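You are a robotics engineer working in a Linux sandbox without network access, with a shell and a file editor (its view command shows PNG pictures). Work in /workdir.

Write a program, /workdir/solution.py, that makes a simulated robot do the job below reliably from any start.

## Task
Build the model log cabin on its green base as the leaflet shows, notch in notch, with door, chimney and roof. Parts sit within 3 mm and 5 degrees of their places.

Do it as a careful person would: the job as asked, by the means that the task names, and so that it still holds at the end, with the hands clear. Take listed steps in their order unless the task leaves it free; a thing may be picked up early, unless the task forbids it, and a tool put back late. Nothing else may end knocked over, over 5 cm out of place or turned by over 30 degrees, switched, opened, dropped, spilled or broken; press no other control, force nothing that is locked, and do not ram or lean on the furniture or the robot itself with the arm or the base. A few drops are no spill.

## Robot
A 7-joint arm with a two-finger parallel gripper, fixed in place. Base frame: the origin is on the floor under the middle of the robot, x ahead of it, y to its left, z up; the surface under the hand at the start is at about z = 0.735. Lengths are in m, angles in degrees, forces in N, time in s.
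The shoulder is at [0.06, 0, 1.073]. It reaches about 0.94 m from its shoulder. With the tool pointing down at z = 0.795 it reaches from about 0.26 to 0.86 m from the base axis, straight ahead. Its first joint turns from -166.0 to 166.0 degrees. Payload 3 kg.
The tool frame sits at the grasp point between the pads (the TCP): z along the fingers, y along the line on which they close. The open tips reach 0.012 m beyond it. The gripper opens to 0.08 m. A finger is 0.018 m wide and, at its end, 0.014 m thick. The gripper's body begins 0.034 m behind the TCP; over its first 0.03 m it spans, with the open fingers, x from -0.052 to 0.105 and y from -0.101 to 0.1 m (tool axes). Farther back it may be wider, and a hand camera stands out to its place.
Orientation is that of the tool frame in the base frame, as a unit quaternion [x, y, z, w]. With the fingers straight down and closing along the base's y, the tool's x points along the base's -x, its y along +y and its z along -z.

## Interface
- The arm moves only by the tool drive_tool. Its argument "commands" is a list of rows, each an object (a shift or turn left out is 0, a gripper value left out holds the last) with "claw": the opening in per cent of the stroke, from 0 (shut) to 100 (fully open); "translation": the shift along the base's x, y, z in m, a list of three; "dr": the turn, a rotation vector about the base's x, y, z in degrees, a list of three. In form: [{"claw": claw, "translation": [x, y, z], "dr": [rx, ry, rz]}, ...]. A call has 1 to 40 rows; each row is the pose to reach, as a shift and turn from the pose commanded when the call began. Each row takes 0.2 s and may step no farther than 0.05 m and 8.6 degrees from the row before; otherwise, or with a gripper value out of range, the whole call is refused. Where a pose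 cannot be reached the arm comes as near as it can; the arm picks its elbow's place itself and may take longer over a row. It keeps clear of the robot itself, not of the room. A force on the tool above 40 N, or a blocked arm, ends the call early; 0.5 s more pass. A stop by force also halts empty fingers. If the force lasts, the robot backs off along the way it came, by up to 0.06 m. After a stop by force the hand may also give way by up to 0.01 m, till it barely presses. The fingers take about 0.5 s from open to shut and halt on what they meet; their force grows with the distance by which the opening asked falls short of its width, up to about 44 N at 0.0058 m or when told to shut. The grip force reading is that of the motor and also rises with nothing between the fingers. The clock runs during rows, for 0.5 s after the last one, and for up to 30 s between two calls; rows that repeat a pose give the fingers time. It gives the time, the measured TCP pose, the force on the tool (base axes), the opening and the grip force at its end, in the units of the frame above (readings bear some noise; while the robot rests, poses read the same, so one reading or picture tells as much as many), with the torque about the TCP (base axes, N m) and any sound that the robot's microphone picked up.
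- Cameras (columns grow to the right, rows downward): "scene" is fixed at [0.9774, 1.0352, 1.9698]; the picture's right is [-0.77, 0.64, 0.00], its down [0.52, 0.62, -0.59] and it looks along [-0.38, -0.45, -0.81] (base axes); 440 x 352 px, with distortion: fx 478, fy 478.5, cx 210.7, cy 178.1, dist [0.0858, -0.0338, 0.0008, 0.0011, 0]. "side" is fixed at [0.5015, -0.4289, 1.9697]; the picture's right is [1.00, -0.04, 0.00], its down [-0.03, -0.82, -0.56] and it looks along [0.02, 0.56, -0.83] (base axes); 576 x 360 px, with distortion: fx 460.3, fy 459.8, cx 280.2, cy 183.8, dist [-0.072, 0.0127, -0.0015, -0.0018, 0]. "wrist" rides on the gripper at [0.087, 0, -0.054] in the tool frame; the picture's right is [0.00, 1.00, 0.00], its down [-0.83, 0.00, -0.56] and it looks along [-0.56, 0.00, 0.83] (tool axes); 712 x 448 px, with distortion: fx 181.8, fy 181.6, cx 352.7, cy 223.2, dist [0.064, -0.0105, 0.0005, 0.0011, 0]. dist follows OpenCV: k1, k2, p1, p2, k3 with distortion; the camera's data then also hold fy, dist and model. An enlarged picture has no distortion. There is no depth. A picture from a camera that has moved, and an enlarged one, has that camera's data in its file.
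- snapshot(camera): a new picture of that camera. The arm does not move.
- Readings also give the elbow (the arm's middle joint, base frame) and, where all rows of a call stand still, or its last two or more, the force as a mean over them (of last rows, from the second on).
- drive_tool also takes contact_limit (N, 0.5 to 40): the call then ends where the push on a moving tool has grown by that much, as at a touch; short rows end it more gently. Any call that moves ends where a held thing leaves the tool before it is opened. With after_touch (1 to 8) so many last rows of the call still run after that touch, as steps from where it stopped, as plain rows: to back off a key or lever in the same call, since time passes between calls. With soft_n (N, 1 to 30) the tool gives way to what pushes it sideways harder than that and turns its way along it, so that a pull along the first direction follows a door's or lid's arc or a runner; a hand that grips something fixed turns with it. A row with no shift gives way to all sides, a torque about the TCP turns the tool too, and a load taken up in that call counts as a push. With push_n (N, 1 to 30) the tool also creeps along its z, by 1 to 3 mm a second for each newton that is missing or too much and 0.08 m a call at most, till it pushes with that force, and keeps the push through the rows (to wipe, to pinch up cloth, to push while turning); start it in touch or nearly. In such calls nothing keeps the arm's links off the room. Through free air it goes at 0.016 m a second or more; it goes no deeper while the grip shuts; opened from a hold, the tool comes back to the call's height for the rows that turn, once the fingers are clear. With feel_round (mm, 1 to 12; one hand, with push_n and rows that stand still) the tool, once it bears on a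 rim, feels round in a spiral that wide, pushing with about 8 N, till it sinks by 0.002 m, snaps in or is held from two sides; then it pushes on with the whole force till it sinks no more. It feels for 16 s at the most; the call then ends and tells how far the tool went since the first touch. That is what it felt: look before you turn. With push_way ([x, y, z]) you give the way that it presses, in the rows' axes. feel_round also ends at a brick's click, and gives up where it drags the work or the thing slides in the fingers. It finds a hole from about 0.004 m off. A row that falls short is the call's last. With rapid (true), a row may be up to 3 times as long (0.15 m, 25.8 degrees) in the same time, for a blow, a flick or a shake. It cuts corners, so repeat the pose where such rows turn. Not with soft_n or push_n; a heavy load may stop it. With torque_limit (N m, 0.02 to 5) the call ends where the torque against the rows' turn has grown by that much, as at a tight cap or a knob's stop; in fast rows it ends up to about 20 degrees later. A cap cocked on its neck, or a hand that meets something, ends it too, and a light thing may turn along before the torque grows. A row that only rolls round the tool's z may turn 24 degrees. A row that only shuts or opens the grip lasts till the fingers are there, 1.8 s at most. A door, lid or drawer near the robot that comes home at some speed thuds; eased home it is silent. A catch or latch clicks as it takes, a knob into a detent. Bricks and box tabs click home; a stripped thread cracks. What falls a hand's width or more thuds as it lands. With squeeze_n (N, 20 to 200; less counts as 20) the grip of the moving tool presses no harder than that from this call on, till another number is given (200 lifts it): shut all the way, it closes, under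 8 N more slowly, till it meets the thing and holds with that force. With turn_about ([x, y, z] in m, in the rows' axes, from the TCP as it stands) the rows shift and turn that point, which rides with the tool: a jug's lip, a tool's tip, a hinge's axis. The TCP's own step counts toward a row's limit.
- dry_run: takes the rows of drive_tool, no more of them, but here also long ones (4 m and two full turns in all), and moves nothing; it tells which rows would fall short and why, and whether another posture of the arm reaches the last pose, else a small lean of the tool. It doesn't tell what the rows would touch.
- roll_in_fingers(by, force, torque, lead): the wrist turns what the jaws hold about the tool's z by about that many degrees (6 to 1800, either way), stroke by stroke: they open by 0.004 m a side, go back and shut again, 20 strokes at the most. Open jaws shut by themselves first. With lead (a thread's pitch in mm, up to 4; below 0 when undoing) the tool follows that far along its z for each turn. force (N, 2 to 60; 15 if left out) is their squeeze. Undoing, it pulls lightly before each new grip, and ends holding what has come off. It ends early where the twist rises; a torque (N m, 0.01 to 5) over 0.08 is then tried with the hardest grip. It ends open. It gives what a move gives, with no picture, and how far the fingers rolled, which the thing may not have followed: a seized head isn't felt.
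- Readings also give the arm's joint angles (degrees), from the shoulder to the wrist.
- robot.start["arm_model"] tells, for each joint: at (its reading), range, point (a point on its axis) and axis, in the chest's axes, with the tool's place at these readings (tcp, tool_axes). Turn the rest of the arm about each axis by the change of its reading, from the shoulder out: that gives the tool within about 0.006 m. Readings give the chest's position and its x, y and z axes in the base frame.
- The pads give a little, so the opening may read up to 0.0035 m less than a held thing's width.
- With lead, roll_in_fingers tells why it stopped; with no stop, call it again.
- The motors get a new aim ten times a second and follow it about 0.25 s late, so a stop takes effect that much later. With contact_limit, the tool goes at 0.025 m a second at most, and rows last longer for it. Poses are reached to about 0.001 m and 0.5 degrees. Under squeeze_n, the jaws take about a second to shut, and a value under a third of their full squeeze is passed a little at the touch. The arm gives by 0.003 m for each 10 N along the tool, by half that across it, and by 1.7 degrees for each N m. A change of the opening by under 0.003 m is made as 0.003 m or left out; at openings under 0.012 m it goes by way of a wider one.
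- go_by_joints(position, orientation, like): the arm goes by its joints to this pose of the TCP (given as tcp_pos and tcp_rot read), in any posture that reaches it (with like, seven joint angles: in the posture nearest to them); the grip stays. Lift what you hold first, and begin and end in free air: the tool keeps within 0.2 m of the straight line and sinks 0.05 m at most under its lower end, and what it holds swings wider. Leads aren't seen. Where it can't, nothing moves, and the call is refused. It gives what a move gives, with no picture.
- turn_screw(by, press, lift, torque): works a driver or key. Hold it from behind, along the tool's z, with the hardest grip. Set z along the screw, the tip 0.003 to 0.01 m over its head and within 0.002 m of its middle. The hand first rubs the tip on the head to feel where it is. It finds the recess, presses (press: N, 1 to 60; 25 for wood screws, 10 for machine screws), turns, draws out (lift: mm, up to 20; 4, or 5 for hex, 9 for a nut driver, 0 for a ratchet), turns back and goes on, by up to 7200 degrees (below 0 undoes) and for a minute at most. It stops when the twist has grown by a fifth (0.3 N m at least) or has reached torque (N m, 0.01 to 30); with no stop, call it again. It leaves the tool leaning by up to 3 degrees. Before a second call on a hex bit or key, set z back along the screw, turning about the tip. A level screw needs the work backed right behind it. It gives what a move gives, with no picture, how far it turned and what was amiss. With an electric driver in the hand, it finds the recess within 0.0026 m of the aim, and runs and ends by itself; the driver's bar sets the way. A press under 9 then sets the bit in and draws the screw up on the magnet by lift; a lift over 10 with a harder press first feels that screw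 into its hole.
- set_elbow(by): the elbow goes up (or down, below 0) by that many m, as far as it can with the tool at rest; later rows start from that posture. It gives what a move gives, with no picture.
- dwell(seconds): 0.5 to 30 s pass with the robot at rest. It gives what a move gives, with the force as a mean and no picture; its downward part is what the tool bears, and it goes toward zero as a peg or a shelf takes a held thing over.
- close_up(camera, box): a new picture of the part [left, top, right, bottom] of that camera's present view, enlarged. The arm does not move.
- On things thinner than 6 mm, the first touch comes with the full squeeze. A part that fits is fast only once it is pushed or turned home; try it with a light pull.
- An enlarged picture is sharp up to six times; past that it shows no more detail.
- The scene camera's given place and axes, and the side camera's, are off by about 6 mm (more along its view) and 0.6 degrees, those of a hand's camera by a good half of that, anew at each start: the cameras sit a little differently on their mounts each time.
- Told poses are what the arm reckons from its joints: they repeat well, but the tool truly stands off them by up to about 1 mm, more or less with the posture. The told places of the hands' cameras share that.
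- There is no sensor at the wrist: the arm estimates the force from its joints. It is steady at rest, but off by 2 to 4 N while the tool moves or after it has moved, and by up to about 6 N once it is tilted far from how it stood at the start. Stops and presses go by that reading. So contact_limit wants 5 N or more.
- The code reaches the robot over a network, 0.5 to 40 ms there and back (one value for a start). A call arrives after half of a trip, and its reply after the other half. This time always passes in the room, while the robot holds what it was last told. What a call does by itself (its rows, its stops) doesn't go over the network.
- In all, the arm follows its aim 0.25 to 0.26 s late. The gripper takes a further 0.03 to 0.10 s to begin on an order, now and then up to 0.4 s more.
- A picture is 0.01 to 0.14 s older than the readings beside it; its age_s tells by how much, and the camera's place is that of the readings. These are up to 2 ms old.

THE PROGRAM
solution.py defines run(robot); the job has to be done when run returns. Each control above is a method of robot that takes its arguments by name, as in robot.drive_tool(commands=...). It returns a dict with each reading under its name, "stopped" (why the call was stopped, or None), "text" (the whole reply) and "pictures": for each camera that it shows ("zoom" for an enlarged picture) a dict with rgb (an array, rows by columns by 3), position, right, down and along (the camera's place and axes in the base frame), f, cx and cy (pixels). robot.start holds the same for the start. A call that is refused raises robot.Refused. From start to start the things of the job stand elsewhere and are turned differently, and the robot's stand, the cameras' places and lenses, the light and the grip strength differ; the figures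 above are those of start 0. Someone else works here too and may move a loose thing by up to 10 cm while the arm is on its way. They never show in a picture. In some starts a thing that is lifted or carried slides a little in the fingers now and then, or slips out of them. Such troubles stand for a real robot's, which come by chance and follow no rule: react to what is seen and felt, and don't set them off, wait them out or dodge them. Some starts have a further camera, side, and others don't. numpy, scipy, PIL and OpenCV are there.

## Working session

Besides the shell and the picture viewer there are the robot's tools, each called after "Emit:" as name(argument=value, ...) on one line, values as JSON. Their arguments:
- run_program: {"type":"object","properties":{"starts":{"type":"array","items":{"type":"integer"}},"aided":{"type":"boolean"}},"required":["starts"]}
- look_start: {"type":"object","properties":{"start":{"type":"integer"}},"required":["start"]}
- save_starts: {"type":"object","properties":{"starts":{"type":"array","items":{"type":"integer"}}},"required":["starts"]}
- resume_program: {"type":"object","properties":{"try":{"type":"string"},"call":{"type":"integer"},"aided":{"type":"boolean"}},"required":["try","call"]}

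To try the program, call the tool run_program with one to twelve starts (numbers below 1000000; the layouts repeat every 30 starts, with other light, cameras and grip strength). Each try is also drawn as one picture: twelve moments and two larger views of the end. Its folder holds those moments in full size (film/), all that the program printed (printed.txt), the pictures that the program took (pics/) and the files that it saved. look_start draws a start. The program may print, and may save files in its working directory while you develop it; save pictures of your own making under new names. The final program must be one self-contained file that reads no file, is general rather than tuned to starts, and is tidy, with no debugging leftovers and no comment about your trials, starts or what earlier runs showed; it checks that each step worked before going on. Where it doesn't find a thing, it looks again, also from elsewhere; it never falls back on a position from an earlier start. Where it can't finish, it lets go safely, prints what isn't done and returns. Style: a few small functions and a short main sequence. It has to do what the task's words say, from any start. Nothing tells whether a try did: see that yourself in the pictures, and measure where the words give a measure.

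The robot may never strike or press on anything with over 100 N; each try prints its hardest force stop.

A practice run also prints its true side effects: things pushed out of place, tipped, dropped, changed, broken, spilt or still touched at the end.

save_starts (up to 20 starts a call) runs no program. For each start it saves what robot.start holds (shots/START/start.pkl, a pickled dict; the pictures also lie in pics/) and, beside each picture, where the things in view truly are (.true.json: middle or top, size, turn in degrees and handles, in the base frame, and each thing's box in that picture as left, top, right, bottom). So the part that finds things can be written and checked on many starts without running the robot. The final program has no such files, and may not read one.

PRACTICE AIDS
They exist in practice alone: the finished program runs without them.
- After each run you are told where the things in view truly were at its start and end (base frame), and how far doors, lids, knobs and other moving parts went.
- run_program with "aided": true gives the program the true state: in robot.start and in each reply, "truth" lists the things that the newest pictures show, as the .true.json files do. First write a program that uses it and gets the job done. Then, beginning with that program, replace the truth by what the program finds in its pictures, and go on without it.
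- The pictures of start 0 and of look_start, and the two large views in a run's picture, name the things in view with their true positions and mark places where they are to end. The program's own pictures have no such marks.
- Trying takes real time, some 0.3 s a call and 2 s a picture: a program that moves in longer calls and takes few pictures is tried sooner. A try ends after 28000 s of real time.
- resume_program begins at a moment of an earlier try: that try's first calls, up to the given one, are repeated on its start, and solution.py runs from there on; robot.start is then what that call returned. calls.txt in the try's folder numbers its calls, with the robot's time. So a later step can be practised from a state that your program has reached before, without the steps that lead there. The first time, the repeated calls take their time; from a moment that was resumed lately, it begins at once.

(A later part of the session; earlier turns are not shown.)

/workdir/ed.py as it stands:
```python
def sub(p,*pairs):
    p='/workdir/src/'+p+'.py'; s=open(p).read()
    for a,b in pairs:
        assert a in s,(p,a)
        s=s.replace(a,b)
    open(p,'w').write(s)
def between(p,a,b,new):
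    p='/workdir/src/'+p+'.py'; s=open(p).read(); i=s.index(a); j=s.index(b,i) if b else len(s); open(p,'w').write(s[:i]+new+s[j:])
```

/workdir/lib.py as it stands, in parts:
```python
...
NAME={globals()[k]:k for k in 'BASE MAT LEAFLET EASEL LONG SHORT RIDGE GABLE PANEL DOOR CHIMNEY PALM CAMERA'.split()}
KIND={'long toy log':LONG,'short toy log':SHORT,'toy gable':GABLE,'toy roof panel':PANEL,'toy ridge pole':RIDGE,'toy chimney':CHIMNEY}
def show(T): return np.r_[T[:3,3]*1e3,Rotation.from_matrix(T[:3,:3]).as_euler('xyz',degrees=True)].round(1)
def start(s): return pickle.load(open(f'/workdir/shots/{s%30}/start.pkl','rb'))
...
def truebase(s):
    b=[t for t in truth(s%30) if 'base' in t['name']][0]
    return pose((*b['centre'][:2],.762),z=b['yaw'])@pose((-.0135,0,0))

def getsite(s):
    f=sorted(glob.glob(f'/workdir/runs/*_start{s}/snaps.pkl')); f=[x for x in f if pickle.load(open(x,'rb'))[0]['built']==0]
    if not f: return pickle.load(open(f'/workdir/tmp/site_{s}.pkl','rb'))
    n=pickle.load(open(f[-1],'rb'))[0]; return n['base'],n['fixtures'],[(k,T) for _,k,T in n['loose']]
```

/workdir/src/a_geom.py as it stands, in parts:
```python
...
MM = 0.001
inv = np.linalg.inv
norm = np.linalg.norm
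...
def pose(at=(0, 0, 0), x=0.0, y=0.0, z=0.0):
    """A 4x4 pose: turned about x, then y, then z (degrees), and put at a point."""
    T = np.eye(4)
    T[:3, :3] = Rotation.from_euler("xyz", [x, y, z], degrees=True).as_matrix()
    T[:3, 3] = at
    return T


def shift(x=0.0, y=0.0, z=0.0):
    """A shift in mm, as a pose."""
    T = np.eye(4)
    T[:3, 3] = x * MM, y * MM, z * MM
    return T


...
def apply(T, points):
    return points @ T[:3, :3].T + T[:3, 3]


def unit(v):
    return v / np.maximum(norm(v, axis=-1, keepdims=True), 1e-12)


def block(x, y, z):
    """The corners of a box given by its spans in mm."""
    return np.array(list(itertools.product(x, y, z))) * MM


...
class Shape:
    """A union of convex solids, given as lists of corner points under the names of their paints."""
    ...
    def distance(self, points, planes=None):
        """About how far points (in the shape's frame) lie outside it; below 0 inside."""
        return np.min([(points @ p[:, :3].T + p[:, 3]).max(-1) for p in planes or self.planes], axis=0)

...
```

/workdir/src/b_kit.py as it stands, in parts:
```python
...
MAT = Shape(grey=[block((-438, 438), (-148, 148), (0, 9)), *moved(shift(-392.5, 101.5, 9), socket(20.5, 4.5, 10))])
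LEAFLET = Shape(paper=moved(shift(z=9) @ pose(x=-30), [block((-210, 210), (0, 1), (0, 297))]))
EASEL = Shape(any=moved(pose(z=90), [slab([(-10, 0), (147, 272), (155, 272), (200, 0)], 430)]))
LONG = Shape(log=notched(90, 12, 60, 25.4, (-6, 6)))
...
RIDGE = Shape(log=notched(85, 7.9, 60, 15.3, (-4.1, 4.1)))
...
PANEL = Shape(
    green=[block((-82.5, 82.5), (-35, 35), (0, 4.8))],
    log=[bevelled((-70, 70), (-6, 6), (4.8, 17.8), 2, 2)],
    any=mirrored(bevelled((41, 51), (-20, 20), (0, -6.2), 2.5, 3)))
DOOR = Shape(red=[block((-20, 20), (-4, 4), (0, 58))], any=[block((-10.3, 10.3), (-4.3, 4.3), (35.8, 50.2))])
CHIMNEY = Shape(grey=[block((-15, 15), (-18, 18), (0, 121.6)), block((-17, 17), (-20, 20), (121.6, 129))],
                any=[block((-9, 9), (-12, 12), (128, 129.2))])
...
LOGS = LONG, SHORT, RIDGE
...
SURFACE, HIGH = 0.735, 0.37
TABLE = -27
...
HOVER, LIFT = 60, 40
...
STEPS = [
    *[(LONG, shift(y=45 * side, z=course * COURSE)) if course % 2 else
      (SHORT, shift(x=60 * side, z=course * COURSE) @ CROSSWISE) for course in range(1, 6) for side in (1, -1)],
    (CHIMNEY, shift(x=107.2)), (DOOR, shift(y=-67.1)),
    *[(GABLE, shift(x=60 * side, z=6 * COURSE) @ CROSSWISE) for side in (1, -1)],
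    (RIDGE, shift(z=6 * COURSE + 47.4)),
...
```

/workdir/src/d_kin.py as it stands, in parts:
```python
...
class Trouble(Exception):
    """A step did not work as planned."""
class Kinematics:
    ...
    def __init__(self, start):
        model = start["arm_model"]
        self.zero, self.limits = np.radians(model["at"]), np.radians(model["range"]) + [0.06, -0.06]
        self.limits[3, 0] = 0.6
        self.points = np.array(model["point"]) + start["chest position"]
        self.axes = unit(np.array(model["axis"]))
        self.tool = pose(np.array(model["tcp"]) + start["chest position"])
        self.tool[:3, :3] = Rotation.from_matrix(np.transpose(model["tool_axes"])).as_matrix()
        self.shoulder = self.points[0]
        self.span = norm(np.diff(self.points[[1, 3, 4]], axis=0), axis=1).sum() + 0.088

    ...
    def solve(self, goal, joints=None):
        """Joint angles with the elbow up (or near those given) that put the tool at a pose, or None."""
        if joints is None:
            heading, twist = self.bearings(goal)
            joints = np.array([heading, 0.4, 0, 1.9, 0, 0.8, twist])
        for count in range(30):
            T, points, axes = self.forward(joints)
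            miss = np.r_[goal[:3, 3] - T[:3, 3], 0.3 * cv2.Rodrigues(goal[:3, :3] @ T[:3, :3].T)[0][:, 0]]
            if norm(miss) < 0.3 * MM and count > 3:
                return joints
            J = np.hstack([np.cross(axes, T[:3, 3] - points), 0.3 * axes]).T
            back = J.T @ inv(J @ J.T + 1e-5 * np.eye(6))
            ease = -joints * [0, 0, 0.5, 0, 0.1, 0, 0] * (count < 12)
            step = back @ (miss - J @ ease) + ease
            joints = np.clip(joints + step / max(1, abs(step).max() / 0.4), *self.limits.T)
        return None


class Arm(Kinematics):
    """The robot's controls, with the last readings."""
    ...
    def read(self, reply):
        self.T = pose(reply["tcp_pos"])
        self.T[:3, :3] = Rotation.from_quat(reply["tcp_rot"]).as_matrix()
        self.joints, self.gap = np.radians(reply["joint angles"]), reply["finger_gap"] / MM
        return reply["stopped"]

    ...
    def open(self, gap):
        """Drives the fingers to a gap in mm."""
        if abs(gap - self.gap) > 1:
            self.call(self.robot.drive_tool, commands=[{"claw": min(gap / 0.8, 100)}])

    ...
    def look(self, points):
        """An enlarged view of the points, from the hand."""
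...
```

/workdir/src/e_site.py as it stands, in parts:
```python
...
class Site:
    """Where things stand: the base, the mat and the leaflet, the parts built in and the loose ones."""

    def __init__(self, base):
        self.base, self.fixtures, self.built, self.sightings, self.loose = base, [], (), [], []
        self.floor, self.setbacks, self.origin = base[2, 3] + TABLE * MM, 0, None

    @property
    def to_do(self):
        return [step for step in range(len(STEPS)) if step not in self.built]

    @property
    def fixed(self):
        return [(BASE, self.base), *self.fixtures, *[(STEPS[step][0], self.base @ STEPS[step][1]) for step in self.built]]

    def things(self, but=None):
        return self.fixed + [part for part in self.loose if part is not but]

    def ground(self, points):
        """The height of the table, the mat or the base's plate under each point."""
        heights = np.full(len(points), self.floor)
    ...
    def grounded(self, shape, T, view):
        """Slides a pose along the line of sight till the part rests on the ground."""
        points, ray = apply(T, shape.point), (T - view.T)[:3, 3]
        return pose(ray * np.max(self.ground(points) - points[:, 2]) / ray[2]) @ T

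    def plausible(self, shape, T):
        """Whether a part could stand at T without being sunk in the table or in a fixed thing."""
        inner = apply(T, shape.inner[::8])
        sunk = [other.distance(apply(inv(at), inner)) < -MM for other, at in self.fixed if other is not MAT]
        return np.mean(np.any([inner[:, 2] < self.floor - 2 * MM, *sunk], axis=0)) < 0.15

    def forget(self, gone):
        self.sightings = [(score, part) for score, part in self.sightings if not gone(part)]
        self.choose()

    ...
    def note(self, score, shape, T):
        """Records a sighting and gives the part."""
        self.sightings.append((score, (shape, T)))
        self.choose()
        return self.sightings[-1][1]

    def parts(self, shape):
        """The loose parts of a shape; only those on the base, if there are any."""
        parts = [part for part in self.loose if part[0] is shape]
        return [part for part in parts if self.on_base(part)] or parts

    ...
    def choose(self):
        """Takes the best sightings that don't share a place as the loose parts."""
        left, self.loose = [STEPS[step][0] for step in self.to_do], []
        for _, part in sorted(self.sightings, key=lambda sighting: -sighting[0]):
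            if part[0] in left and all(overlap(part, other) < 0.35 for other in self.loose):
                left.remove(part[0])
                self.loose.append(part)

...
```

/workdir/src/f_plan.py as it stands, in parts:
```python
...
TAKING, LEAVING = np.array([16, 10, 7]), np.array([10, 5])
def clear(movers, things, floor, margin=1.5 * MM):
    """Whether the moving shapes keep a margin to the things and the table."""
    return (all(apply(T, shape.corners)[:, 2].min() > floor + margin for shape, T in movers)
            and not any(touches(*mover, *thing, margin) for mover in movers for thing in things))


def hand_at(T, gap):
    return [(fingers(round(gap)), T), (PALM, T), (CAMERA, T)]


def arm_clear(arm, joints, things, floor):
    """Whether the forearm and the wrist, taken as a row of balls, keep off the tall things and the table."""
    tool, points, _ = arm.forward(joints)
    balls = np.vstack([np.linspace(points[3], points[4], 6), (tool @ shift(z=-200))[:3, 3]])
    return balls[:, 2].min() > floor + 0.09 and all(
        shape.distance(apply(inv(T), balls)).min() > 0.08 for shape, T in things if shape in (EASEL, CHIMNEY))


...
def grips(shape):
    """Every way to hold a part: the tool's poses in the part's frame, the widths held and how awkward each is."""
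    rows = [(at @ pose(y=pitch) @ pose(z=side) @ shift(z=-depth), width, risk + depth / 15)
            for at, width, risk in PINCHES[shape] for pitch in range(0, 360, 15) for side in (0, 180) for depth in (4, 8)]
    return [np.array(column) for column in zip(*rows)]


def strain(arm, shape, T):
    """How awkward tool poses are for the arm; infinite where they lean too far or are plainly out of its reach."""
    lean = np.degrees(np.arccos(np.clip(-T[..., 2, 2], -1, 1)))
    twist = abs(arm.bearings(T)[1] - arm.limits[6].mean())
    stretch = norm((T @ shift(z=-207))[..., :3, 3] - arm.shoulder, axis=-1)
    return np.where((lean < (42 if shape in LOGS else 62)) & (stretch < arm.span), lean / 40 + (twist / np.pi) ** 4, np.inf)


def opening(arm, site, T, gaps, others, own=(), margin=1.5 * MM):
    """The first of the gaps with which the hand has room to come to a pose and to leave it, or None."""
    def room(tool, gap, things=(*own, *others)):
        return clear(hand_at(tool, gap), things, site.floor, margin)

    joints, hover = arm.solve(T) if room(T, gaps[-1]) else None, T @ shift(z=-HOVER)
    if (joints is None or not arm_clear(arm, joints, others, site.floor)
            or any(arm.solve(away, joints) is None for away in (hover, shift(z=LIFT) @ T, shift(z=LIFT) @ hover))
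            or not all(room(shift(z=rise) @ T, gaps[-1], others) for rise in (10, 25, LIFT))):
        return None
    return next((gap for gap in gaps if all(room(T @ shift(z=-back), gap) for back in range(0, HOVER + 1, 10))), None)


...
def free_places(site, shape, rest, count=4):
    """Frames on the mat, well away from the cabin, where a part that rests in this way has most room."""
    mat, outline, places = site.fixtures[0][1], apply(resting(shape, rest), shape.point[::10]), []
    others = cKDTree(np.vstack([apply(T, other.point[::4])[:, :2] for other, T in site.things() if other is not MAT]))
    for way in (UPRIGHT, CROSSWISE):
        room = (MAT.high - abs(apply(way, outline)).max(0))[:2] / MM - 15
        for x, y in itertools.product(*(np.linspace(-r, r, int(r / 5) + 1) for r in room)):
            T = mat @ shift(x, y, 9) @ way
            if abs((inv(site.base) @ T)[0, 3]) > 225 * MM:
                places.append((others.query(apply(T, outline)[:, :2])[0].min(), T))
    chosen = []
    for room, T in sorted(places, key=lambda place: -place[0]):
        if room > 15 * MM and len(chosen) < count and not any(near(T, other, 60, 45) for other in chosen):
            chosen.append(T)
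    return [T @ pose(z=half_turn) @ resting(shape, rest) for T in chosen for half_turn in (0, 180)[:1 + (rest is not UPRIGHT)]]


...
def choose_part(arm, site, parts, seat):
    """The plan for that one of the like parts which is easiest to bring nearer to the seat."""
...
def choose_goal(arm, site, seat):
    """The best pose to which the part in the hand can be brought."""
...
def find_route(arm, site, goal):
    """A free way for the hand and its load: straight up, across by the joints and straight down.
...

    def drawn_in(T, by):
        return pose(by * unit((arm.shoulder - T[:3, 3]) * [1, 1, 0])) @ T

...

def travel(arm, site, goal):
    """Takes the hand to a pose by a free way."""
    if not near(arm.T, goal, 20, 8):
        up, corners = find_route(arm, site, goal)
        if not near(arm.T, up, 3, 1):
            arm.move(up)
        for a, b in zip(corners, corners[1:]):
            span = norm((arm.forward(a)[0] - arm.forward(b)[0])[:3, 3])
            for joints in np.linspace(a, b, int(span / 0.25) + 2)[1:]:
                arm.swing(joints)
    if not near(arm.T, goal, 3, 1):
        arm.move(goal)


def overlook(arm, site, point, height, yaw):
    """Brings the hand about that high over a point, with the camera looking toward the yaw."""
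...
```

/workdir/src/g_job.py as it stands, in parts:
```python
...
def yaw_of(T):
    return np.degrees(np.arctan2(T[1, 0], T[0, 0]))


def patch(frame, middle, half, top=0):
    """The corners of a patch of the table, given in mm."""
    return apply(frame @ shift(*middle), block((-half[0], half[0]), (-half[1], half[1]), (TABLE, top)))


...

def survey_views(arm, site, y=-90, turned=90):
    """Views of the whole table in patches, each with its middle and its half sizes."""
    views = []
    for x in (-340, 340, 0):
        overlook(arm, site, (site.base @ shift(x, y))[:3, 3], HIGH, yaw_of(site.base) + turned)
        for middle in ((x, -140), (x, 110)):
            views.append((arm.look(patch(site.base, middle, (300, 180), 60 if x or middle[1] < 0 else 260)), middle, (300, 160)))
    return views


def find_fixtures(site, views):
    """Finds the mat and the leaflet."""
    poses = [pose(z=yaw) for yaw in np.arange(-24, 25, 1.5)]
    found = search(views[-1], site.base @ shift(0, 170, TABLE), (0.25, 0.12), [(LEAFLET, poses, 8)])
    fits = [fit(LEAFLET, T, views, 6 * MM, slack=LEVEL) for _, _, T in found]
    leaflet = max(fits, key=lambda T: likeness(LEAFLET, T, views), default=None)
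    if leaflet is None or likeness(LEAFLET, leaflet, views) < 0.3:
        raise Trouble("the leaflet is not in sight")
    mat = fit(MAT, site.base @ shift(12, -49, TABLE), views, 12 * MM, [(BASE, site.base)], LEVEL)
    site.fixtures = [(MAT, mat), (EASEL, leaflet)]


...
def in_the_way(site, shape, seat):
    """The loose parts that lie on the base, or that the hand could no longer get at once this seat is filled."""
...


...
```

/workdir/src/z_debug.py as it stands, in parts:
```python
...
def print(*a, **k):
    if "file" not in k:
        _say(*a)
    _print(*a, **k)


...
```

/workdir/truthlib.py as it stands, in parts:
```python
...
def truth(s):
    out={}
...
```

```bash
cd /workdir && python - <<'E'
from ed import *
sub('e_site',('''        """Whether a part could stand at T without being sunk in the table or in a fixed thing."""
        inner = apply(T, shape.inner[::8])
''','''        """Whether a part could stand at T: on the table, and not sunk in it or in a fixed thing."""
        inner = apply(T, shape.inner[::8])
        if TABLE_TOP.distance(apply(inv(self.mat), inner.mean(0))) > 0:
            return False
'''),('''    @property
    def to_do(self):''','''    @property
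    def mat(self):
        return self.fixtures[0][1]

    @property
    def to_do(self):'''))
sub('b_kit',('LEAFLET = Shape','TABLE_TOP = Shape(any=[block((-605, 605), (-200, 500), (-9, 200))])\nLEAFLET = Shape'))
sub('f_plan',('site.fixtures[0][1]','site.mat'))
between('g_job','def survey_views','def find_fixtures','''def survey_views(arm, site, y=-90, turned=90):
    """Views of the whole table in patches, each with its middle and its half sizes."""
    views = []
    for x, wide in ((-340, 280), (350, 280), (0, 170)):
        overlook(arm, site, (site.base @ shift(x, y))[:3, 3], HIGH, yaw_of(site.base) + turned)
        for middle, half in (((x, -110), (wide, 145)), ((x, 120), (280, 150))):
            view = arm.look(patch(site.base, middle, np.add(half, 25), 60 if x or middle[1] < 0 else 260))
            views.append((view, middle, half))
    return views


''')
E
timeout 550 python t15.py 10 12 22 7 2>&1 | cut -c1-200
```

```text
== 10
SHORT [251.4 -20.1  -5.3  60.    0.6   0.6] lean 10 35 33.0 [   0.     6.1    5.1 -130.     0.  -180. ]  (61, 4) 0.6s
!!! LONG no long log can be gripped [array([-395.4,  149.8,  -14.8,   60. ,   -0.3,   13.3]), array([-236. , -213.7,  -14.9,   30. ,    0.3,    2.5])]
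!!! LONG no long log can be gripped [array([-236. , -213.7,  -14.9,   30. ,    0.3,    2.5])]
CHIMNEY [-334.2  -66.1    1.2   84.    -4.6   -2. ] lean 24 60 46 [   0.     3.5  107.  -180.   -60.   -90. ] [ 247.5 -162.8  -16.7    0.1    0.    -0.1] (59, 4) 1.2s
RIDGE [ -34.7 -185.8   -6.4   -0.     5.    24.5] lean 7 5 31 [ -20.    -0.3    4.  -175.    -0.     0. ]  (131, 2) 0.4s
== 12
LONG [-228.2   31.    -5.9   -0.    -0.1   -0.1] lean 0 0 39.0 [ -0.   0.   4. 180.   0.   0.]  (3, 2) 4.7s
LONG [-228.4 -119.    -5.9   -0.    -0.3   -0.1] lean 0 0 39.0 [-36.6   0.    4.  180.    0.    0. ]  (3, 2) 5.0s
LONG [-204.3 -217.5  -14.5    0.    -0.4  176.4] lean 10 10 39.0 [ -83.     1.4    7.9 -170.     0.  -180. ]  (62, 2) 0.3s
CHIMNEY [422.9  70.9 -17.9  -0.2  -0.  165. ] lean 30 30 46 [  0.    2.  108.5 180.   30.   90. ]  (43, 2) 0.4s
DOOR [-379.6   51.7  -17.8   -1.3    0.5    0.9] lean 14 15 56 [  -0.    -5.    51.9 -180.    15.   -90. ]  (73, 2) 1.0s
!!! RIDGE no ridge pole can be gripped [array([642.6, 188.3, -18.7,  60. ,   0.6,  89.4])]
PANEL [440.9 -95.5 -15.6   0.7  -5.6 161.7] lean 6 8 28 [ -0.   0.  19. 180.   0. 180.]  (139, 2) 3.0s
PANEL [-457.9  -50.9  -15.3    1.     6.   162.1] lean 6 29 28 [-25.   0.  19. 180.   0. 180.]  (121, 4) 0.5s
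== 22
SHORT [252.2 -69.5  -6.    7.9  -0.    0.1] lean 8 0 39.0 [ -0.   0.   8. 180.   0.   0.]  (40, 2) 0.4s
room 9 RIDGE [ -27.3 -165.8   -9.     3.1    1.4  166.2] [-233.5  -11.4   -8.7   -0.    -0.1   90. ] 0.6s
PANEL [-416.8  -78.   -15.6    0.4    6.   172. ] lean 6 29 28 [ -0.   0.  19. 180.   0. 180.]  (124, 2) 0.3s
== 7
room 5 RIDGE [  12.3 -159.8  -10.1   -1.     0.     0. ] [-234.9 -174.5   -9.     0.1   -0.     0. ] 0.5s
SHORT [252.3 -70.   -5.9   2.8   0.   -0. ] lean 8 5 39.0 [  -0.    -0.7    8.  -175.    -0.     0. ]  (40, 2) 0.4s
LONG [-291.   155.2  -10.     4.6    3.1   47.5] lean 6 0 39.0 [ -0.   0.   4. 180.   0. 180.]  (56, 4) 0.4s
CHIMNEY [ 603.4   -2.7   -1.2 -175.2   86.2   14.5] lean 34 60 52 [ -3.5   0.  107.  180.   60.  180. ]  (137, 2) 0.5s
```

```bash
cd /workdir && grep -n "TABLE_TOP" src/*.py | head; cat > t28.py <<'E'
exec(open('lib.py').read())
class R: pass
s=10; B,fx,lo=getsite(s); S=Site(B); S.fixtures=[(globals()[a],b) for a,b in fx]
for a,b in lo: S.note(1,globals()[a],b)
r=R(); r.start=start(s); arm=Arm(r); print(show(B),arm.shoulder,arm.span)
for part in S.parts(LONG):
    p=show(inv(B)@part[1])
    if abs(p[0]+228)<3 and p[1]>-200: continue
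    poses,widths,awk=grips(LONG); c=awk+strain(arm,LONG,part[1]@poses); print(p,norm(part[1][:2,3]),np.isfinite(c).sum())
    cnt=collections.Counter(); ok=[]
    for k in np.flatnonzero(np.isfinite(c)):
        T=part[1]@poses[k]; g=widths[k]+7
        why=[NAME[o[0]] for o in S.things() if not clear(hand_at(T,g),[o],-9)]+['floor']*(not clear(hand_at(T,g),[],S.floor))
        if not why:
            why=['ok'] if opening(arm,S,T,widths[k]+TAKING,S.things(part),[part]) else ['ik' if arm.solve(T) is None else 'other']
            if why==['ok']: ok.append(show(poses[k]))
        cnt[tuple(why)]+=1
    print(cnt); print(np.array(ok)[:8])
E
python t28.py
```

```text
src/b_kit.py:31:TABLE_TOP = Shape(any=[block((-605, 605), (-200, 500), (-9, 200))])
src/e_site.py:90:        if TABLE_TOP.distance(apply(inv(self.mat), inner.mean(0))) > 0:
[460.  427.8 762.1   0.    0.  -45. ] [ 0.0601 -0.0001  1.0731] 0.8073621484575061
[-395.4  149.8  -14.8   60.    -0.3   13.3] 0.8623307278552379 582
Counter({('MAT', 'DOOR', 'floor'): 112, ('MAT', 'PANEL', 'DOOR', 'floor'): 95, ('MAT', 'DOOR', 'LONG', 'floor'): 51, ('MAT', 'EASEL', 'floor'): 42, ('MAT', 'EASEL', 'LONG', 'floor'): 40, ('EASEL', 'floor'): 33, ('MAT', 'PANEL', 'DOOR', 'LONG', 'floor'): 30, ('MAT', 'EASEL', 'DOOR', 'LONG', 'floor'): 26, ('MAT', 'LONG', 'floor'): 20, ('DOOR', 'floor'): 15, ('MAT', 'floor'): 14, ('MAT', 'EASEL', 'DOOR', 'floor'): 12, ('EASEL', 'DOOR', 'floor'): 10, ('floor',): 10, ('MAT', 'DOOR', 'LONG', 'LONG', 'floor'): 9, ('MAT', 'EASEL', 'PANEL', 'DOOR', 'LONG', 'floor'): 9, ('MAT', 'PANEL', 'floor'): 8, ('EASEL', 'LONG', 'floor'): 7, ('MAT', 'EASEL', 'DOOR', 'LONG', 'LONG', 'floor'): 6, ('EASEL', 'LONG'): 6, ('MAT', 'PANEL', 'DOOR', 'LONG', 'LONG', 'floor'): 4, ('EASEL',): 4, ('EASEL', 'DOOR', 'LONG', 'floor'):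 2, ('MAT', 'LONG', 'LONG', 'floor'): 2, ('MAT', 'EASEL', 'PANEL', 'DOOR', 'LONG', 'LONG', 'floor'): 2, ('MAT', 'EASEL', 'LONG', 'LONG'): 2, ('MAT', 'EASEL', 'LONG', 'LONG', 'floor'): 2, ('LONG',): 2, ('LONG', 'floor'): 2, ('DOOR', 'LONG', 'floor'): 1, ('EASEL', 'DOOR'): 1, ('DOOR',): 1, ('MAT', 'PANEL', 'LONG', 'floor'): 1, ('MAT', 'PANEL', 'LONG'): 1})
[]
[-236.  -213.7  -14.9   30.     0.3    2.5] 0.46580652212505697 2124
Counter({('MAT', 'floor'): 333, ('MAT', 'LONG', 'floor'): 308, ('MAT', 'CHIMNEY', 'LONG', 'floor'): 243, ('floor',): 204, ('MAT',): 173, ('MAT', 'LONG', 'LONG', 'floor'): 167, ('MAT', 'CHIMNEY', 'LONG', 'LONG', 'floor'): 124, ('MAT', 'CHIMNEY', 'floor'): 118, ('MAT', 'RIDGE', 'floor'): 82, ('MAT', 'LONG', 'RIDGE', 'floor'): 63, ('MAT', 'CHIMNEY'): 56, ('CHIMNEY', 'floor'): 48, ('MAT', 'RIDGE', 'LONG', 'floor'): 36, ('LONG',): 26, ('MAT', 'LONG', 'RIDGE', 'LONG', 'floor'): 22, ('MAT', 'LONG', 'LONG', 'LONG', 'floor'): 15, ('MAT', 'RIDGE'): 14, ('MAT', 'LONG', 'LONG', 'RIDGE', 'floor'): 11, ('RIDGE', 'floor'): 10, ('MAT', 'CHIMNEY', 'LONG', 'LONG', 'LONG', 'floor'): 10, ('BASE', 'MAT', 'LONG', 'LONG', 'RIDGE', 'floor'): 8, ('BASE', 'MAT', 'LONG', 'RIDGE', 'floor'): 8, ('MAT', 'LONG'): 7, ('CHIMNEY', 'LONG', 'floor'): 7, ('CHIMNEY', 'LONG'): 6, ('LONG', 'floor'): 6, ('MAT', 'LONG', 'LONG', 'RIDGE', 'LONG', 'floor'): 4, ('BASE', 'MAT', 'LONG', 'LONG', 'floor'): 4, ('MAT', 'CHIMNEY', 'LONG'): 2, ('ik',): 2, ('MAT', 'LONG', 'LONG', 'LONG'): 2, ('other',): 2, ('MAT', 'CHIMNEY', 'LONG', 'LONG'): 2, ('CHIMNEY', 'LONG', 'LONG', 'LONG', 'floor'): 1})
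[]
```

```bash
cd /workdir && cat >> lib.py <<'E'

def truesite(s,sign=1):
    B=truebase(s); S=Site(B); S.fixtures=[(MAT,B@shift(12,-49,TABLE)),(EASEL,B@shift(0,150,TABLE))]
    def drop(sh,T):
        p=apply(T,sh.point); return pose((0,0,np.max(S.ground(p)-p[:,2])))@T
    for t in truth(s%30):
        sh=KIND.get(t['name'])
        if sh is None or sh is CHIMNEY: continue
        roll=(t.get('tilt',0)+90)%180-90 if sh in LOGS else 0
        roll=roll if abs(roll)>8 else 0
        c=[drop(sh,pose((*t['centre'][:2],1),z=t['yaw'])@pose(y=b)@pose(x=a+roll*sign)) for b in np.arange(-8,8.1,.5) for a in (range(-14,15,2) if sh is PANEL else [0])] if t['centre'][2]<.755 or sh is PANEL else [drop(sh,pose((*t['centre'][:2],1),z=t['yaw'],x=roll*sign))]
        S.note(1,sh,min(c,key=lambda T:apply(T,sh.middle)[2]))
    S.note(1,DOOR,B@shift(-380,52,-18)); return S
E
cat > t29.py <<'E'
exec(open('lib.py').read())
class R: pass
for s in map(int,sys.argv[1:]):
    S=truesite(s); B=S.base; r=R(); r.start=start(s); arm=Arm(r); out=[]; T0=time.time()
    lean=lambda T: round(np.degrees(np.arccos(-T[2,2])))
    for shape,seat in STEPS:
        for part in in_the_way(S,shape,seat):
            try:
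                plan=choose_part(arm,S,[part],None); S.forget(lambda p:p is plan.part); arm.load=part[0],inv(plan.grip); arm.width=plan.width
                goal=choose_goal(arm,S,None); S.note(1,part[0],goal)
            except Trouble as e: out.append(f'!!! room {e} {show(inv(B)@part[1])}')
        if not S.parts(shape): S.built+=(len(S.built),); continue
        for n in range(6):
            t0=time.time()
            try: plan=choose_part(arm,S,S.parts(shape),seat)
            except Trouble as e:
                bad=S.parts(shape)[0]; out.append(f'!!! {e} {show(inv(B)@bad[1])} r={norm((bad[1][:3,3]-arm.shoulder)[:2]):.3f}'); S.forget(lambda p:p is bad); break
            S.forget(lambda p:p is plan.part); arm.load=shape,inv(plan.grip); arm.gap=plan.width-.6; arm.width=plan.width
            try: goal=choose_goal(arm,S,seat)
            except Trouble as e: out.append(f'!!! {e}'); break
            direct=norm((goal-B@seat)[:3,3])<.02
            arm.T=shift(z=LIFT)@plan.tool; arm.joints=arm.solve(arm.T)
            try: up,c=find_route(arm,S,shift(z=25)@goal@plan.grip); route=''
            except Trouble as e: route='NO ROUTE'
            if not direct or route or plan.width==17.3 or plan.cost>3: out.append(f"{NAME[shape]} {show(inv(B)@plan.part[1])} lean {lean(plan.tool)} {lean(goal@plan.grip)} w{plan.width} c{plan.cost:.1f} {'' if direct else 'via mat'} {route} {time.time()-t0:.0f}s")
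            if direct: break
            S.note(1,shape,S.grounded(shape,goal,type('V',(),{'T':shift(z=9999)@goal})))
        S.built+=(len(S.built),)
    print(f'== {s} {time.time()-T0:.0f}s',*out,sep='\n  ',flush=True)
E
export OMP_NUM_THREADS=1; (timeout 570 python t29.py $(seq 0 2 29) > tmp/a.txt 2>&1 & timeout 570 python t29.py $(seq 1 2 29) > tmp/b.txt 2>&1; wait); cat tmp/a.txt tmp/b.txt | cut -c1-150
```

```text
== 0 16s
== 2 10s
== 4 14s
== 6 12s
== 8 9s
== 10 11s
  LONG [-395.9  150.6  -15.   -47.     0.  -166. ] lean 12 35 w23.0 c3.4   1s
== 12 12s
== 14 12s
  SHORT [241.2 -58.   -6.    0.    0.   -1. ] lean 0 0 w17.3 c3.5   1s
== 16 12s
== 18 11s
== 20 13s
== 22 9s
== 24 20s
  !!! no ridge pole can be gripped [ -18.5 -186.   -10.1    0.     0.    -6. ] r=0.286
== 26 9s
== 28 10s
== 1 12s
== 3 10s
== 5 10s
== 7 11s
== 9 15s
== 11 16s
== 13 15s
== 15 11s
== 17 19s
  !!! room no ridge pole can be gripped [  11.5 -160.   -10.1    0.     0.     0. ]
  !!! no ridge pole can be gripped [  11.5 -160.   -10.1    0.     0.     0. ] r=0.308
== 19 10s
== 21 9s
== 23 10s
  LONG [-247.4  120.9  -15.     0.     0.   178. ] lean 0 0 w17.3 c3.5   0s
== 25 10s
== 27 10s
== 29 27s
  !!! room no ridge pole can be gripped [  11.5 -160.   -10.1    0.     0.     0. ]
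  !!! no ridge pole can be gripped [  11.5 -160.   -10.1    0.     0.     0. ] r=0.336
```

```bash
cd /workdir && cat > t28.py <<'E'
exec(open('lib.py').read())
class R: pass
s=int(sys.argv[1]); sh=globals()[sys.argv[2]]; S=truesite(s); B=S.base; nb=int(sys.argv[3])
S.built=tuple(range(nb)); S.choose()
r=R(); r.start=start(s); arm=Arm(r); print(show(B),np.degrees(arm.limits).round().tolist())
for part in S.parts(sh):
    p=show(inv(B)@part[1])
    poses,widths,awk=grips(sh); c=awk+strain(arm,sh,part[1]@poses); print(p,norm(part[1][:2,3]),np.isfinite(c).sum())
    cnt=collections.Counter(); ok=[]
    for k in np.flatnonzero(np.isfinite(c)):
        T=part[1]@poses[k]; g=widths[k]+7
        if not clear(hand_at(T,g),[],S.floor): continue
        why=[NAME[o[0]] for o in S.things() if not clear(hand_at(T,g),[o],-9)]
        if not why:
            why=['ok'] if opening(arm,S,T,widths[k]+TAKING,S.things(part),[part]) else ['ik' if arm.solve(T) is None else 'other']
            ok.append((why,show(poses[k]),None if arm.solve(T) is None else np.degrees(arm.solve(T)).round()))
        cnt[tuple(why)]+=1
    print(cnt); print(*ok[:10],sep='\n')
E
python t28.py 17 RIDGE 5; python t28.py 24 RIDGE 5
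```

```text
[528.   26.5 762.    0.    0.  -90. ] [[-161.0, 161.0], [-96.0, 96.0], [-161.0, 161.0], [34.0, 171.0], [-161.0, 161.0], [-30.0, 176.0], [-206.0, 116.0]]
[  11.5 -160.   -10.1    0.     0.     0. ] 0.3683055796482046 2044
Counter({('MAT',): 290, ('BASE', 'MAT', 'LONG', 'SHORT'): 167, ('MAT', 'LONG', 'SHORT'): 71, ('MAT', 'SHORT'): 71, ('BASE', 'MAT', 'LONG'): 63, ('MAT', 'LONG'): 49, ('SHORT',): 32, ('ok',): 18, ('other',): 18, ('MAT', 'SHORT', 'LONG'): 8, ('MAT', 'LONG', 'SHORT', 'LONG'): 7, ('MAT', 'RIDGE'): 5, ('MAT', 'SHORT', 'SHORT'): 4, ('MAT', 'LONG', 'RIDGE'): 3, ('MAT', 'LONG', 'SHORT', 'SHORT'): 3, ('BASE', 'MAT', 'LONG', 'RIDGE'): 3, ('MAT', 'LONG', 'SHORT', 'RIDGE'): 3, ('BASE', 'MAT', 'LONG', 'SHORT', 'RIDGE'): 3, ('ik',): 2, ('BASE', 'MAT', 'LONG', 'SHORT', 'LONG'): 2, ('BASE', 'MAT'): 2, ('BASE', 'MAT', 'LONG', 'SHORT', 'SHORT'): 1, ('MAT', 'SHORT', 'RIDGE'): 1})
(['ok'], array([ -2.1,   0. ,   7.7, 180. ,  15. , 180. ]), array([ 56.,  21., -43., 167., -11.,   1., 116.]))
(['ok'], array([ -2.1,   0. ,   7.7, 180. , -15. ,   0. ]), array([ 17.,  16., -17., 161., -67.,  11., -23.]))
(['other'], array([ -0.,   0.,   8., 180.,   0., 180.]), array([  3.,  15.,   0., 168.,   0.,  -4.,  93.]))
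(['other'], array([ -0.,   0.,   8., 180.,   0.,   0.]), array([  3.,  15.,   0., 168.,   0.,  -4., -87.]))
(['ok'], array([  2.1,   0. ,   7.7, 180. , -15. , 180. ]), array([-10.,  16.,  17., 160.,  74.,  11.,  23.]))
(['ok'], array([  2.1,   0. ,   7.7, 180. ,  15. ,   0. ]), array([ -10.,   16.,   17.,  160.,   74.,   11., -157.]))
(['other'], array([ -0. ,  -0.7,   8. , 175. ,   0. , 180. ]), array([  4.,  17.,  -1., 171.,  -0., -13.,  93.]))
(['other'], array([  -0. ,   -0.7,    8. , -175. ,   -0. ,    0. ]), array([  4.,  17.,  -1., 171.,  -0., -13., -87.]))
(['ok'], array([  0. ,   0.7,   8. , 175. ,   0. ,   0. ]), array([  2.,  14.,   1., 166.,   1.,   5., -88.]))
(['ok'], array([   0. ,    0.7,    8. , -175. ,    0. , -180. ]), array([  2.,  14.,   1., 166.,   1.,   5.,  92.]))
[528.   26.5 762.    0.    0.  -90. ] [[-161.0, 161.0], [-96.0, 96.0], [-161.0, 161.0], [34.0, 171.0], [-161.0, 161.0], [-30.0, 176.0], [-206.0, 116.0]]
[ -18.5 -186.   -10.1    0.     0.    -6. ] 0.3449478221412624 2044
Counter({('MAT',): 430, ('BASE', 'MAT', 'SHORT'): 101, ('ik',): 62, ('MAT', 'SHORT'): 57, ('other',): 51, ('BASE', 'MAT'): 44, ('BASE', 'MAT', 'LONG', 'SHORT'): 22, ('MAT', 'LONG'): 17, ('MAT', 'RIDGE'): 13, ('SHORT',): 10, ('MAT', 'SHORT', 'LONG'): 8, ('BASE', 'MAT', 'LONG'): 3, ('BASE', 'MAT', 'SHORT', 'LONG'): 3, ('MAT', 'LONG', 'RIDGE'): 2, ('MAT', 'SHORT', 'RIDGE'): 2, ('MAT', 'SHORT', 'LONG', 'RIDGE'): 1})
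(['ik'], array([ -2.1,   0. ,   7.7, 180. ,  15. , 180. ]), None)
(['other'], array([ -2.1,   0. ,   7.7, 180. , -15. ,   0. ]), array([ 19.,  14., -14., 164., -62.,  13., -16.]))
(['ik'], array([ -0.,   0.,   8., 180.,   0., 180.]), None)
(['ik'], array([ -0.,   0.,   8., 180.,   0.,   0.]), None)
(['other'], array([  2.1,   0. ,   7.7, 180. , -15. , 180. ]), array([  4.,  15.,  11., 161.,  95.,  11.,  16.]))
(['other'], array([  2.1,   0. ,   7.7, 180. ,  15. ,   0. ]), array([   4.,   15.,   11.,  161.,   95.,   11., -164.]))
(['ik'], array([ -0. ,  -0.7,   8. , 175. ,   0. , 180. ]), None)
(['ik'], array([  -0. ,   -0.7,    8. , -175. ,   -0. ,    0. ]), None)
(['ik'], array([ -0. ,  -1.4,   7.9, 170. ,   0. , 180. ]), None)
(['ik'], array([  -0. ,   -1.4,    7.9, -170. ,   -0. ,    0. ]), None)
```

```bash
cd /workdir && python - <<'E'
from ed import *
sub('d_kin',('''        """Joint angles with the elbow up (or near those given) that put the tool at a pose, or None."""''',
'''        """Joint angles with the elbow up (or near those given) that put the tool at a pose, or None.
        Close to the shoulder the wrist swings aside, so that the elbow need not fold all the way."""'''),
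('joints = np.array([heading, 0.4, 0, 1.9, 0, 0.8, twist])','joints = np.array([heading, 0.4, 0, 1.9, 0.01 * (twist - self.limits[6].mean()), 0.8, twist])'),
('''            ease = -joints * [0, 0, 0.5, 0, 0.1, 0, 0] * (count < 12)
''','''            ease = -joints * [0, 0, 0.5, 0, 0.1, 0, 0]
            ease[4] += 3 * max(0, joints[3] - 2.7) * np.sign(joints[4])
            ease *= count < 12
'''))
E
python t28.py 17 RIDGE 5 | tail -11; python t28.py 24 RIDGE 5 | tail -11; python t29.py 17 24 29
```

```text
Counter({('MAT',): 290, ('BASE', 'MAT', 'LONG', 'SHORT'): 167, ('MAT', 'LONG', 'SHORT'): 71, ('MAT', 'SHORT'): 71, ('BASE', 'MAT', 'LONG'): 63, ('MAT', 'LONG'): 49, ('SHORT',): 32, ('other',): 20, ('ok',): 15, ('MAT', 'SHORT', 'LONG'): 8, ('MAT', 'LONG', 'SHORT', 'LONG'): 7, ('MAT', 'RIDGE'): 5, ('MAT', 'SHORT', 'SHORT'): 4, ('ik',): 3, ('MAT', 'LONG', 'RIDGE'): 3, ('MAT', 'LONG', 'SHORT', 'SHORT'): 3, ('BASE', 'MAT', 'LONG', 'RIDGE'): 3, ('MAT', 'LONG', 'SHORT', 'RIDGE'): 3, ('BASE', 'MAT', 'LONG', 'SHORT', 'RIDGE'): 3, ('BASE', 'MAT', 'LONG', 'SHORT', 'LONG'): 2, ('BASE', 'MAT'): 2, ('BASE', 'MAT', 'LONG', 'SHORT', 'SHORT'): 1, ('MAT', 'SHORT', 'RIDGE'): 1})
(['ik'], array([ -2.1,   0. ,   7.7, 180. ,  15. , 180. ]), None)
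(['ok'], array([ -2.1,   0. ,   7.7, 180. , -15. ,   0. ]), array([  4.,  15.,  -5., 160., -72.,  14., -20.]))
(['other'], array([ -0.,   0.,   8., 180.,   0., 180.]), array([ 29.,  18., -10., 161.,  69.,   3.,  40.]))
(['other'], array([ -0.,   0.,   8., 180.,   0.,   0.]), array([-23.,  18.,  10., 161., -69.,   3., -34.]))
(['ok'], array([  2.1,   0. ,   7.7, 180. , -15. , 180. ]), array([  3.,  15.,   5., 160.,  77.,  14.,  21.]))
(['ok'], array([  2.1,   0. ,   7.7, 180. ,  15. ,   0. ]), array([   2.,   15.,    5.,  160.,   77.,   14., -159.]))
(['other'], array([ -0. ,  -0.7,   8. , 175. ,   0. , 180. ]), array([-24.,  24.,  39., 162.,  68., -17.,  35.]))
(['other'], array([  -0. ,   -0.7,    8. , -175. ,   -0. ,    0. ]), array([ 31.,  24., -41., 162., -68., -17., -29.]))
(['ok'], array([  0. ,   0.7,   8. , 175. ,   0. ,   0. ]), array([  40.,   18.,  -24.,  162.,   52.,   11., -125.]))
(['ok'], array([   0. ,    0.7,    8. , -175. ,    0. , -180. ]), array([ 40.,  18., -24., 162.,  52.,  11.,  55.]))
Counter({('MAT',): 430, ('BASE', 'MAT', 'SHORT'): 101, ('other',): 69, ('MAT', 'SHORT'): 57, ('BASE', 'MAT'): 44, ('ik',): 41, ('BASE', 'MAT', 'LONG', 'SHORT'): 22, ('MAT', 'LONG'): 17, ('MAT', 'RIDGE'): 13, ('SHORT',): 10, ('MAT', 'SHORT', 'LONG'): 8, ('ok',): 3, ('BASE', 'MAT', 'LONG'): 3, ('BASE', 'MAT', 'SHORT', 'LONG'): 3, ('MAT', 'LONG', 'RIDGE'): 2, ('MAT', 'SHORT', 'RIDGE'): 2, ('MAT', 'SHORT', 'LONG', 'RIDGE'): 1})
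(['ik'], array([ -2.1,   0. ,   7.7, 180. ,  15. , 180. ]), None)
(['ok'], array([ -2.1,   0. ,   7.7, 180. , -15. ,   0. ]), array([  4.,  14.,   1., 163., -68.,  16., -12.]))
(['other'], array([ -0.,   0.,   8., 180.,   0., 180.]), array([ 32.,  17.,  -5., 163.,  81.,   2.,  43.]))
(['other'], array([ -0.,   0.,   8., 180.,   0.,   0.]), array([-14.,  17.,   5., 163., -80.,   2., -13.]))
(['other'], array([  2.1,   0. ,   7.7, 180. , -15. , 180. ]), array([  6.,  15.,  10., 161.,  95.,  12.,  16.]))
(['other'], array([  2.1,   0. ,   7.7, 180. ,  15. ,   0. ]), array([   5.,   15.,   10.,  161.,   95.,   11., -164.]))
(['ik'], array([ -0. ,  -0.7,   8. , 175. ,   0. , 180. ]), None)
(['other'], array([  -0. ,   -0.7,    8. , -175. ,   -0. ,    0. ]), array([ 51.,  29., -52., 166., -66., -24., -15.]))
(['ik'], array([ -0. ,  -1.4,   7.9, 170. ,   0. , 180. ]), None)
(['ik'], array([  -0. ,   -1.4,    7.9, -170. ,   -0. ,    0. ]), None)
== 17 18s
  !!! room no ridge pole can be gripped [  11.5 -160.   -10.1    0.     0.     0. ]
  !!! no ridge pole can be gripped [  11.5 -160.   -10.1    0.     0.     0. ] r=0.308
== 24 12s
== 29 22s
```

```bash
cd /workdir && cat > t30.py <<'E'
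exec(open('lib.py').read())
class R: pass
s=17; sh=RIDGE; S=truesite(s); B=S.base
r=R(); r.start=start(s); arm=Arm(r); part=S.parts(sh)[0]
T=part[1]@shift(z=8)@pose(x=180); j=arm.solve(T); print(np.degrees(j).round(),arm_clear(arm,j,S.things(part),S.floor))
for z in range(0,200,20):
    a=arm.solve(shift(z=z)@T,j); b=arm.solve(shift(z=z)@T); print(z,None if a is None else np.degrees(a).round(),None if b is None else np.degrees(b).round())
print(arm.points.round(3),arm.axes.round(2),np.degrees(arm.zero).round())
for g in (31,25,22): print([clear(hand_at(T@shift(z=-b),g),S.things(),S.floor) for b in range(0,61,10)])
E
python t30.py
```

```text
[-23.  18.  10. 161. -69.   3. -34.] True
0 [-27.  18.  13. 161. -71.   4. -33.] [-23.  18.  10. 161. -69.   3. -34.]
20 [-41.  14.  28. 164. -61.   7. -43.] [-39.  13.  27. 164. -60.   7. -43.]
40 [-74.  14.  60. 166. -61.  14. -44.] [-63.  10.  52. 167. -50.  10. -52.]
60 None None
80 None None
100 [ -43.  -19.   57.  170.   39.   25. -114.] [ 49. -19. -58. 170. -40.  26. -60.]
120 [ -45.  -29.   61.  169.   47.   35. -119.] [ 50. -28. -60. 170. -46.  35. -56.]
140 [ -46.  -37.   61.  169.   50.   43. -121.] [ 50. -36. -60. 169. -49.  42. -54.]
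160 [ -43.  -41.   57.  168.   47.   48. -120.] [ -44.  -41.   58.  168.   48.   49. -121.]
180 [ -43.  -45.   54.  167.   46.   53. -120.] [ -41.  -44.   52.  168.   44.   52. -119.]
[[ 0.06   0.     1.073]
 [ 0.06   0.     1.073]
 [-0.042 -0.029  1.37 ]
 [ 0.032 -0.008  1.398]
 [ 0.386  0.093  1.261]
 [ 0.386  0.093  1.261]
 [ 0.471  0.117  1.154]] [[ 0.    0.    1.  ]
 [-0.27  0.96  0.  ]
 [-0.32 -0.09  0.94]
 [-0.27  0.96 -0.  ]
 [ 0.81  0.23 -0.54]
 [-0.27  0.96  0.  ]
 [ 0.    0.   -1.  ]] [ 16. -20.   0. 142.   0.  57.  16.]
[True, True, True, True, True, True, True]
[True, True, True, True, True, True, True]
[True, True, True, True, True, True, True]
```

```bash
cd /workdir && cat > t31.py <<'E'
exec(open('lib.py').read())
for s in range(30):
    B=truebase(s); st=start(s); sh=np.array(st['arm_model']['point'][0])+st['chest position']
    r=sorted((round(norm((np.array(t['centre'])-sh)[:2]),3),t['name'].replace('toy ','')[:5]) for t in truth(s))
    print(s,show(B)[[0,1,5]],sh.round(3),r[0][0],r[0][1],r[-1][0],r[-1][1])
E
python t31.py
```

```text
0 [531.5 427.5 -45. ] [0.06  0.    1.073] 0.477 ridge 0.852 long 
1 [531.5 357.5 -45. ] [0.06  0.    1.073] 0.36 long  0.744 gable
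2 [419.6 471.7 -46. ] [0.06  0.    1.073] 0.424 ridge 0.818 long 
3 [528.   76.5 -90. ] [0.06  0.    1.073] 0.301 ridge 0.627 long 
4 [531.5 427.5 -45. ] [ 0.06  -0.     1.073] 0.402 ridge 0.827 long 
5 [389.5 498.5 -45. ] [0.06  0.    1.073] 0.394 ridge 0.86 long 
6 [460.5 427.5 -45. ] [ 0.06  -0.     1.073] 0.415 long  0.789 long 
7 [357.5 456.5 -45. ] [ 0.06  -0.     1.073] 0.387 ridge 0.798 long 
8 [394.5 419.5 -45. ] [ 0.06  -0.     1.073] 0.353 ridge 0.815 long 
9 [495.5 463.5 -45. ] [ 0.06  -0.     1.073] 0.473 ridge 0.862 long 
10 [460.5 427.5 -45. ] [ 0.06  -0.     1.073] 0.404 ridge 0.845 long 
11 [495.5 463.5 -45. ] [0.06  0.    1.073] 0.439 ridge 0.86 long 
12 [531.5 498.5 -45. ] [ 0.06  -0.     1.073] 0.451 ridge 0.804 long 
13 [460.5 498.5 -45. ] [0.06  0.    1.073] 0.479 ridge 0.775 long 
14 [531.5 357.5 -45. ] [0.06  0.    1.073] 0.413 ridge 0.832 long 
15 [495.5 392.5 -45. ] [ 0.06  -0.     1.073] 0.396 ridge 0.813 long 
16 [678.  -73.5 -90. ] [ 0.06  -0.     1.073] 0.399 ridge 0.77 gable
17 [528.   26.5 -90. ] [0.06  0.    1.073] 0.308 ridge 0.604 long 
18 [462.5 424.5 -45. ] [0.06  0.    1.073] 0.425 ridge 0.806 long 
19 [460.5 357.5 -45. ] [0.06  0.    1.073] 0.343 ridge 0.745 long 
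20 [531.5 427.5 -45. ] [0.06  0.    1.073] 0.468 ridge 0.769 gable
21 [531.5 357.5 -45. ] [ 0.06  -0.     1.073] 0.354 long  0.751 long 
22 [424.5 392.5 -45. ] [ 0.06  -0.     1.073] 0.372 ridge 0.819 long 
23 [460.5 427.5 -45. ] [ 0.06  -0.     1.073] 0.367 ridge 0.755 long 
24 [528.   26.5 -90. ] [0.06  0.    1.073] 0.286 ridge 0.732 long 
25 [354.5 463.5 -45. ] [0.06  0.    1.073] 0.346 long  0.801 long 
26 [495.5 321.5 -45. ] [0.06  0.    1.073] 0.368 long  0.79 long 
27 [495.5 392.5 -45. ] [ 0.06  -0.     1.073] 0.414 ridge 0.734 long 
28 [424.5 392.5 -45. ] [0.06  0.    1.073] 0.294 ridge 0.667 long 
29 [ 528.  -123.5  -90. ] [ 0.06  -0.     1.073] 0.234 long  0.679 gable
```

```bash
cd /workdir && python - <<'E'
from ed import *
sub('d_kin',('''that put the tool at a pose, or None.
        Close to the shoulder the wrist swings aside, so that the elbow need not fold all the way."""''','''that put the tool at a pose, or None."""'''),
('joints = np.array([heading, 0.4, 0, 1.9, 0.01 * (twist - self.limits[6].mean()), 0.8, twist])','joints = np.array([heading, 0.4, 0, 1.9, 0, 0.8, twist])'),
('''            ease = -joints * [0, 0, 0.5, 0, 0.1, 0, 0]
            ease[4] += 3 * max(0, joints[3] - 2.7) * np.sign(joints[4])
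            ease *= count < 12
''','''            ease = -joints * [0, 0, 0.5, 0, 0.1, 0, 0] * (count < 12)
'''),('self.limits[3, 0] = 0.6','self.limits[3] = 0.6, self.limits[3, 1] + 0.04'))
sub('f_plan',('for away in (hover, shift(z=LIFT) @ T, shift(z=LIFT) @ hover))','for away in (hover, shift(z=LIFT) @ T))'))
between('f_plan','    def drawn_in(T, by)','def travel','''    def climb(T, joints, height):
        while T[2, 3] < height - MM:
            higher = pose((0, 0, min(0.03, height - T[2, 3]))) @ T
            if (solved := arm.solve(higher, joints)) is None:
                break
            T, joints = higher, solved
        return T, joints

    def inland(T, height, by):
        outward = (T[:3, 3] - arm.shoulder) * [1, 1, 0]
        return pose(unit(outward) * max(-by, 0.4 - norm(outward)) + (0, 0, max(0, height - T[2, 3]))) @ T

    for rise, back in itertools.product((0, 0.02, 0.04, 0.07, 0.11, 0.16, 0.24, 0.33), (0, 0.06, 0.15)):
        height = min(max(arm.T[2, 3], goal[2, 3]), site.floor + 0.2) + rise
        up, first = climb(arm.T, arm.joints, height)
        between = [arm.solve(inland(T, height, back)) for T in (arm.T, goal) if back]
        if last is not None and all(joints is not None for joints in between):
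            corners = [first, *between, climb(goal, last, height)[1]]
            if all(map(crossing, corners, corners[1:])):
                return up, corners
    raise Trouble("there is no free way")


''')
E
python t30.py | head -12;  (python t29.py 17 24 29 3 28 > tmp/a.txt &  python t29.py 9 5 11 10 0 > tmp/b.txt; wait); cat tmp/a.txt tmp/b.txt
```

```text
[  3.  15.   0. 168.   0.  -4. -87.] True
0 [  3.  15.   0. 168.   0.  -4. -87.] [  3.  15.   0. 168.   0.  -4. -87.]
20 [  3.  10.   0. 170.   0.   0. -87.] [  3.  10.   0. 170.   0.   0. -87.]
40 [  3.   4.   0. 171.   0.   5. -87.] [  3.   4.   0. 171.   0.   5. -87.]
60 [  3.  -2.   0. 172.   0.  10. -87.] [  3.  -2.   0. 172.   0.  10. -87.]
80 [  3.  -7.   0. 172.   0.  15. -87.] [  3.  -7.   0. 172.   0.  15. -87.]
100 [  3. -13.   0. 173.   0.  20. -87.] [  3. -13.   0. 173.   0.  20. -87.]
120 [  3. -18.   0. 173.   0.  25. -87.] [  3. -18.   0. 173.   0.  25. -87.]
140 [  3. -23.   0. 172.   0.  30. -87.] [  3. -23.   0. 172.   0.  30. -87.]
160 [  3. -27.   0. 171.   0.  35. -87.] [  3. -27.   0. 171.   0.  35. -87.]
180 [  3. -31.   0. 170.   0.  40. -87.] [  3. -31.   0. 170.   0.  40. -87.]
[[ 0.06   0.     1.073]
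== 17 22s
  !!! room no ridge pole can be gripped [  11.5 -160.   -10.1    0.     0.     0. ]
  !!! no ridge pole can be gripped [  11.5 -160.   -10.1    0.     0.     0. ] r=0.308
== 24 14s
  RIDGE [ -18.5 -186.   -10.1    0.     0.    -6. ] lean 5 5 w15 c0.8  NO ROUTE 1s
== 29 23s
== 3 10s
== 28 11s
== 9 17s
== 5 11s
== 11 17s
== 10 11s
  LONG [-395.9  150.6  -15.   -47.     0.  -166. ] lean 12 35 w23.0 c3.4   1s
== 0 14s
```

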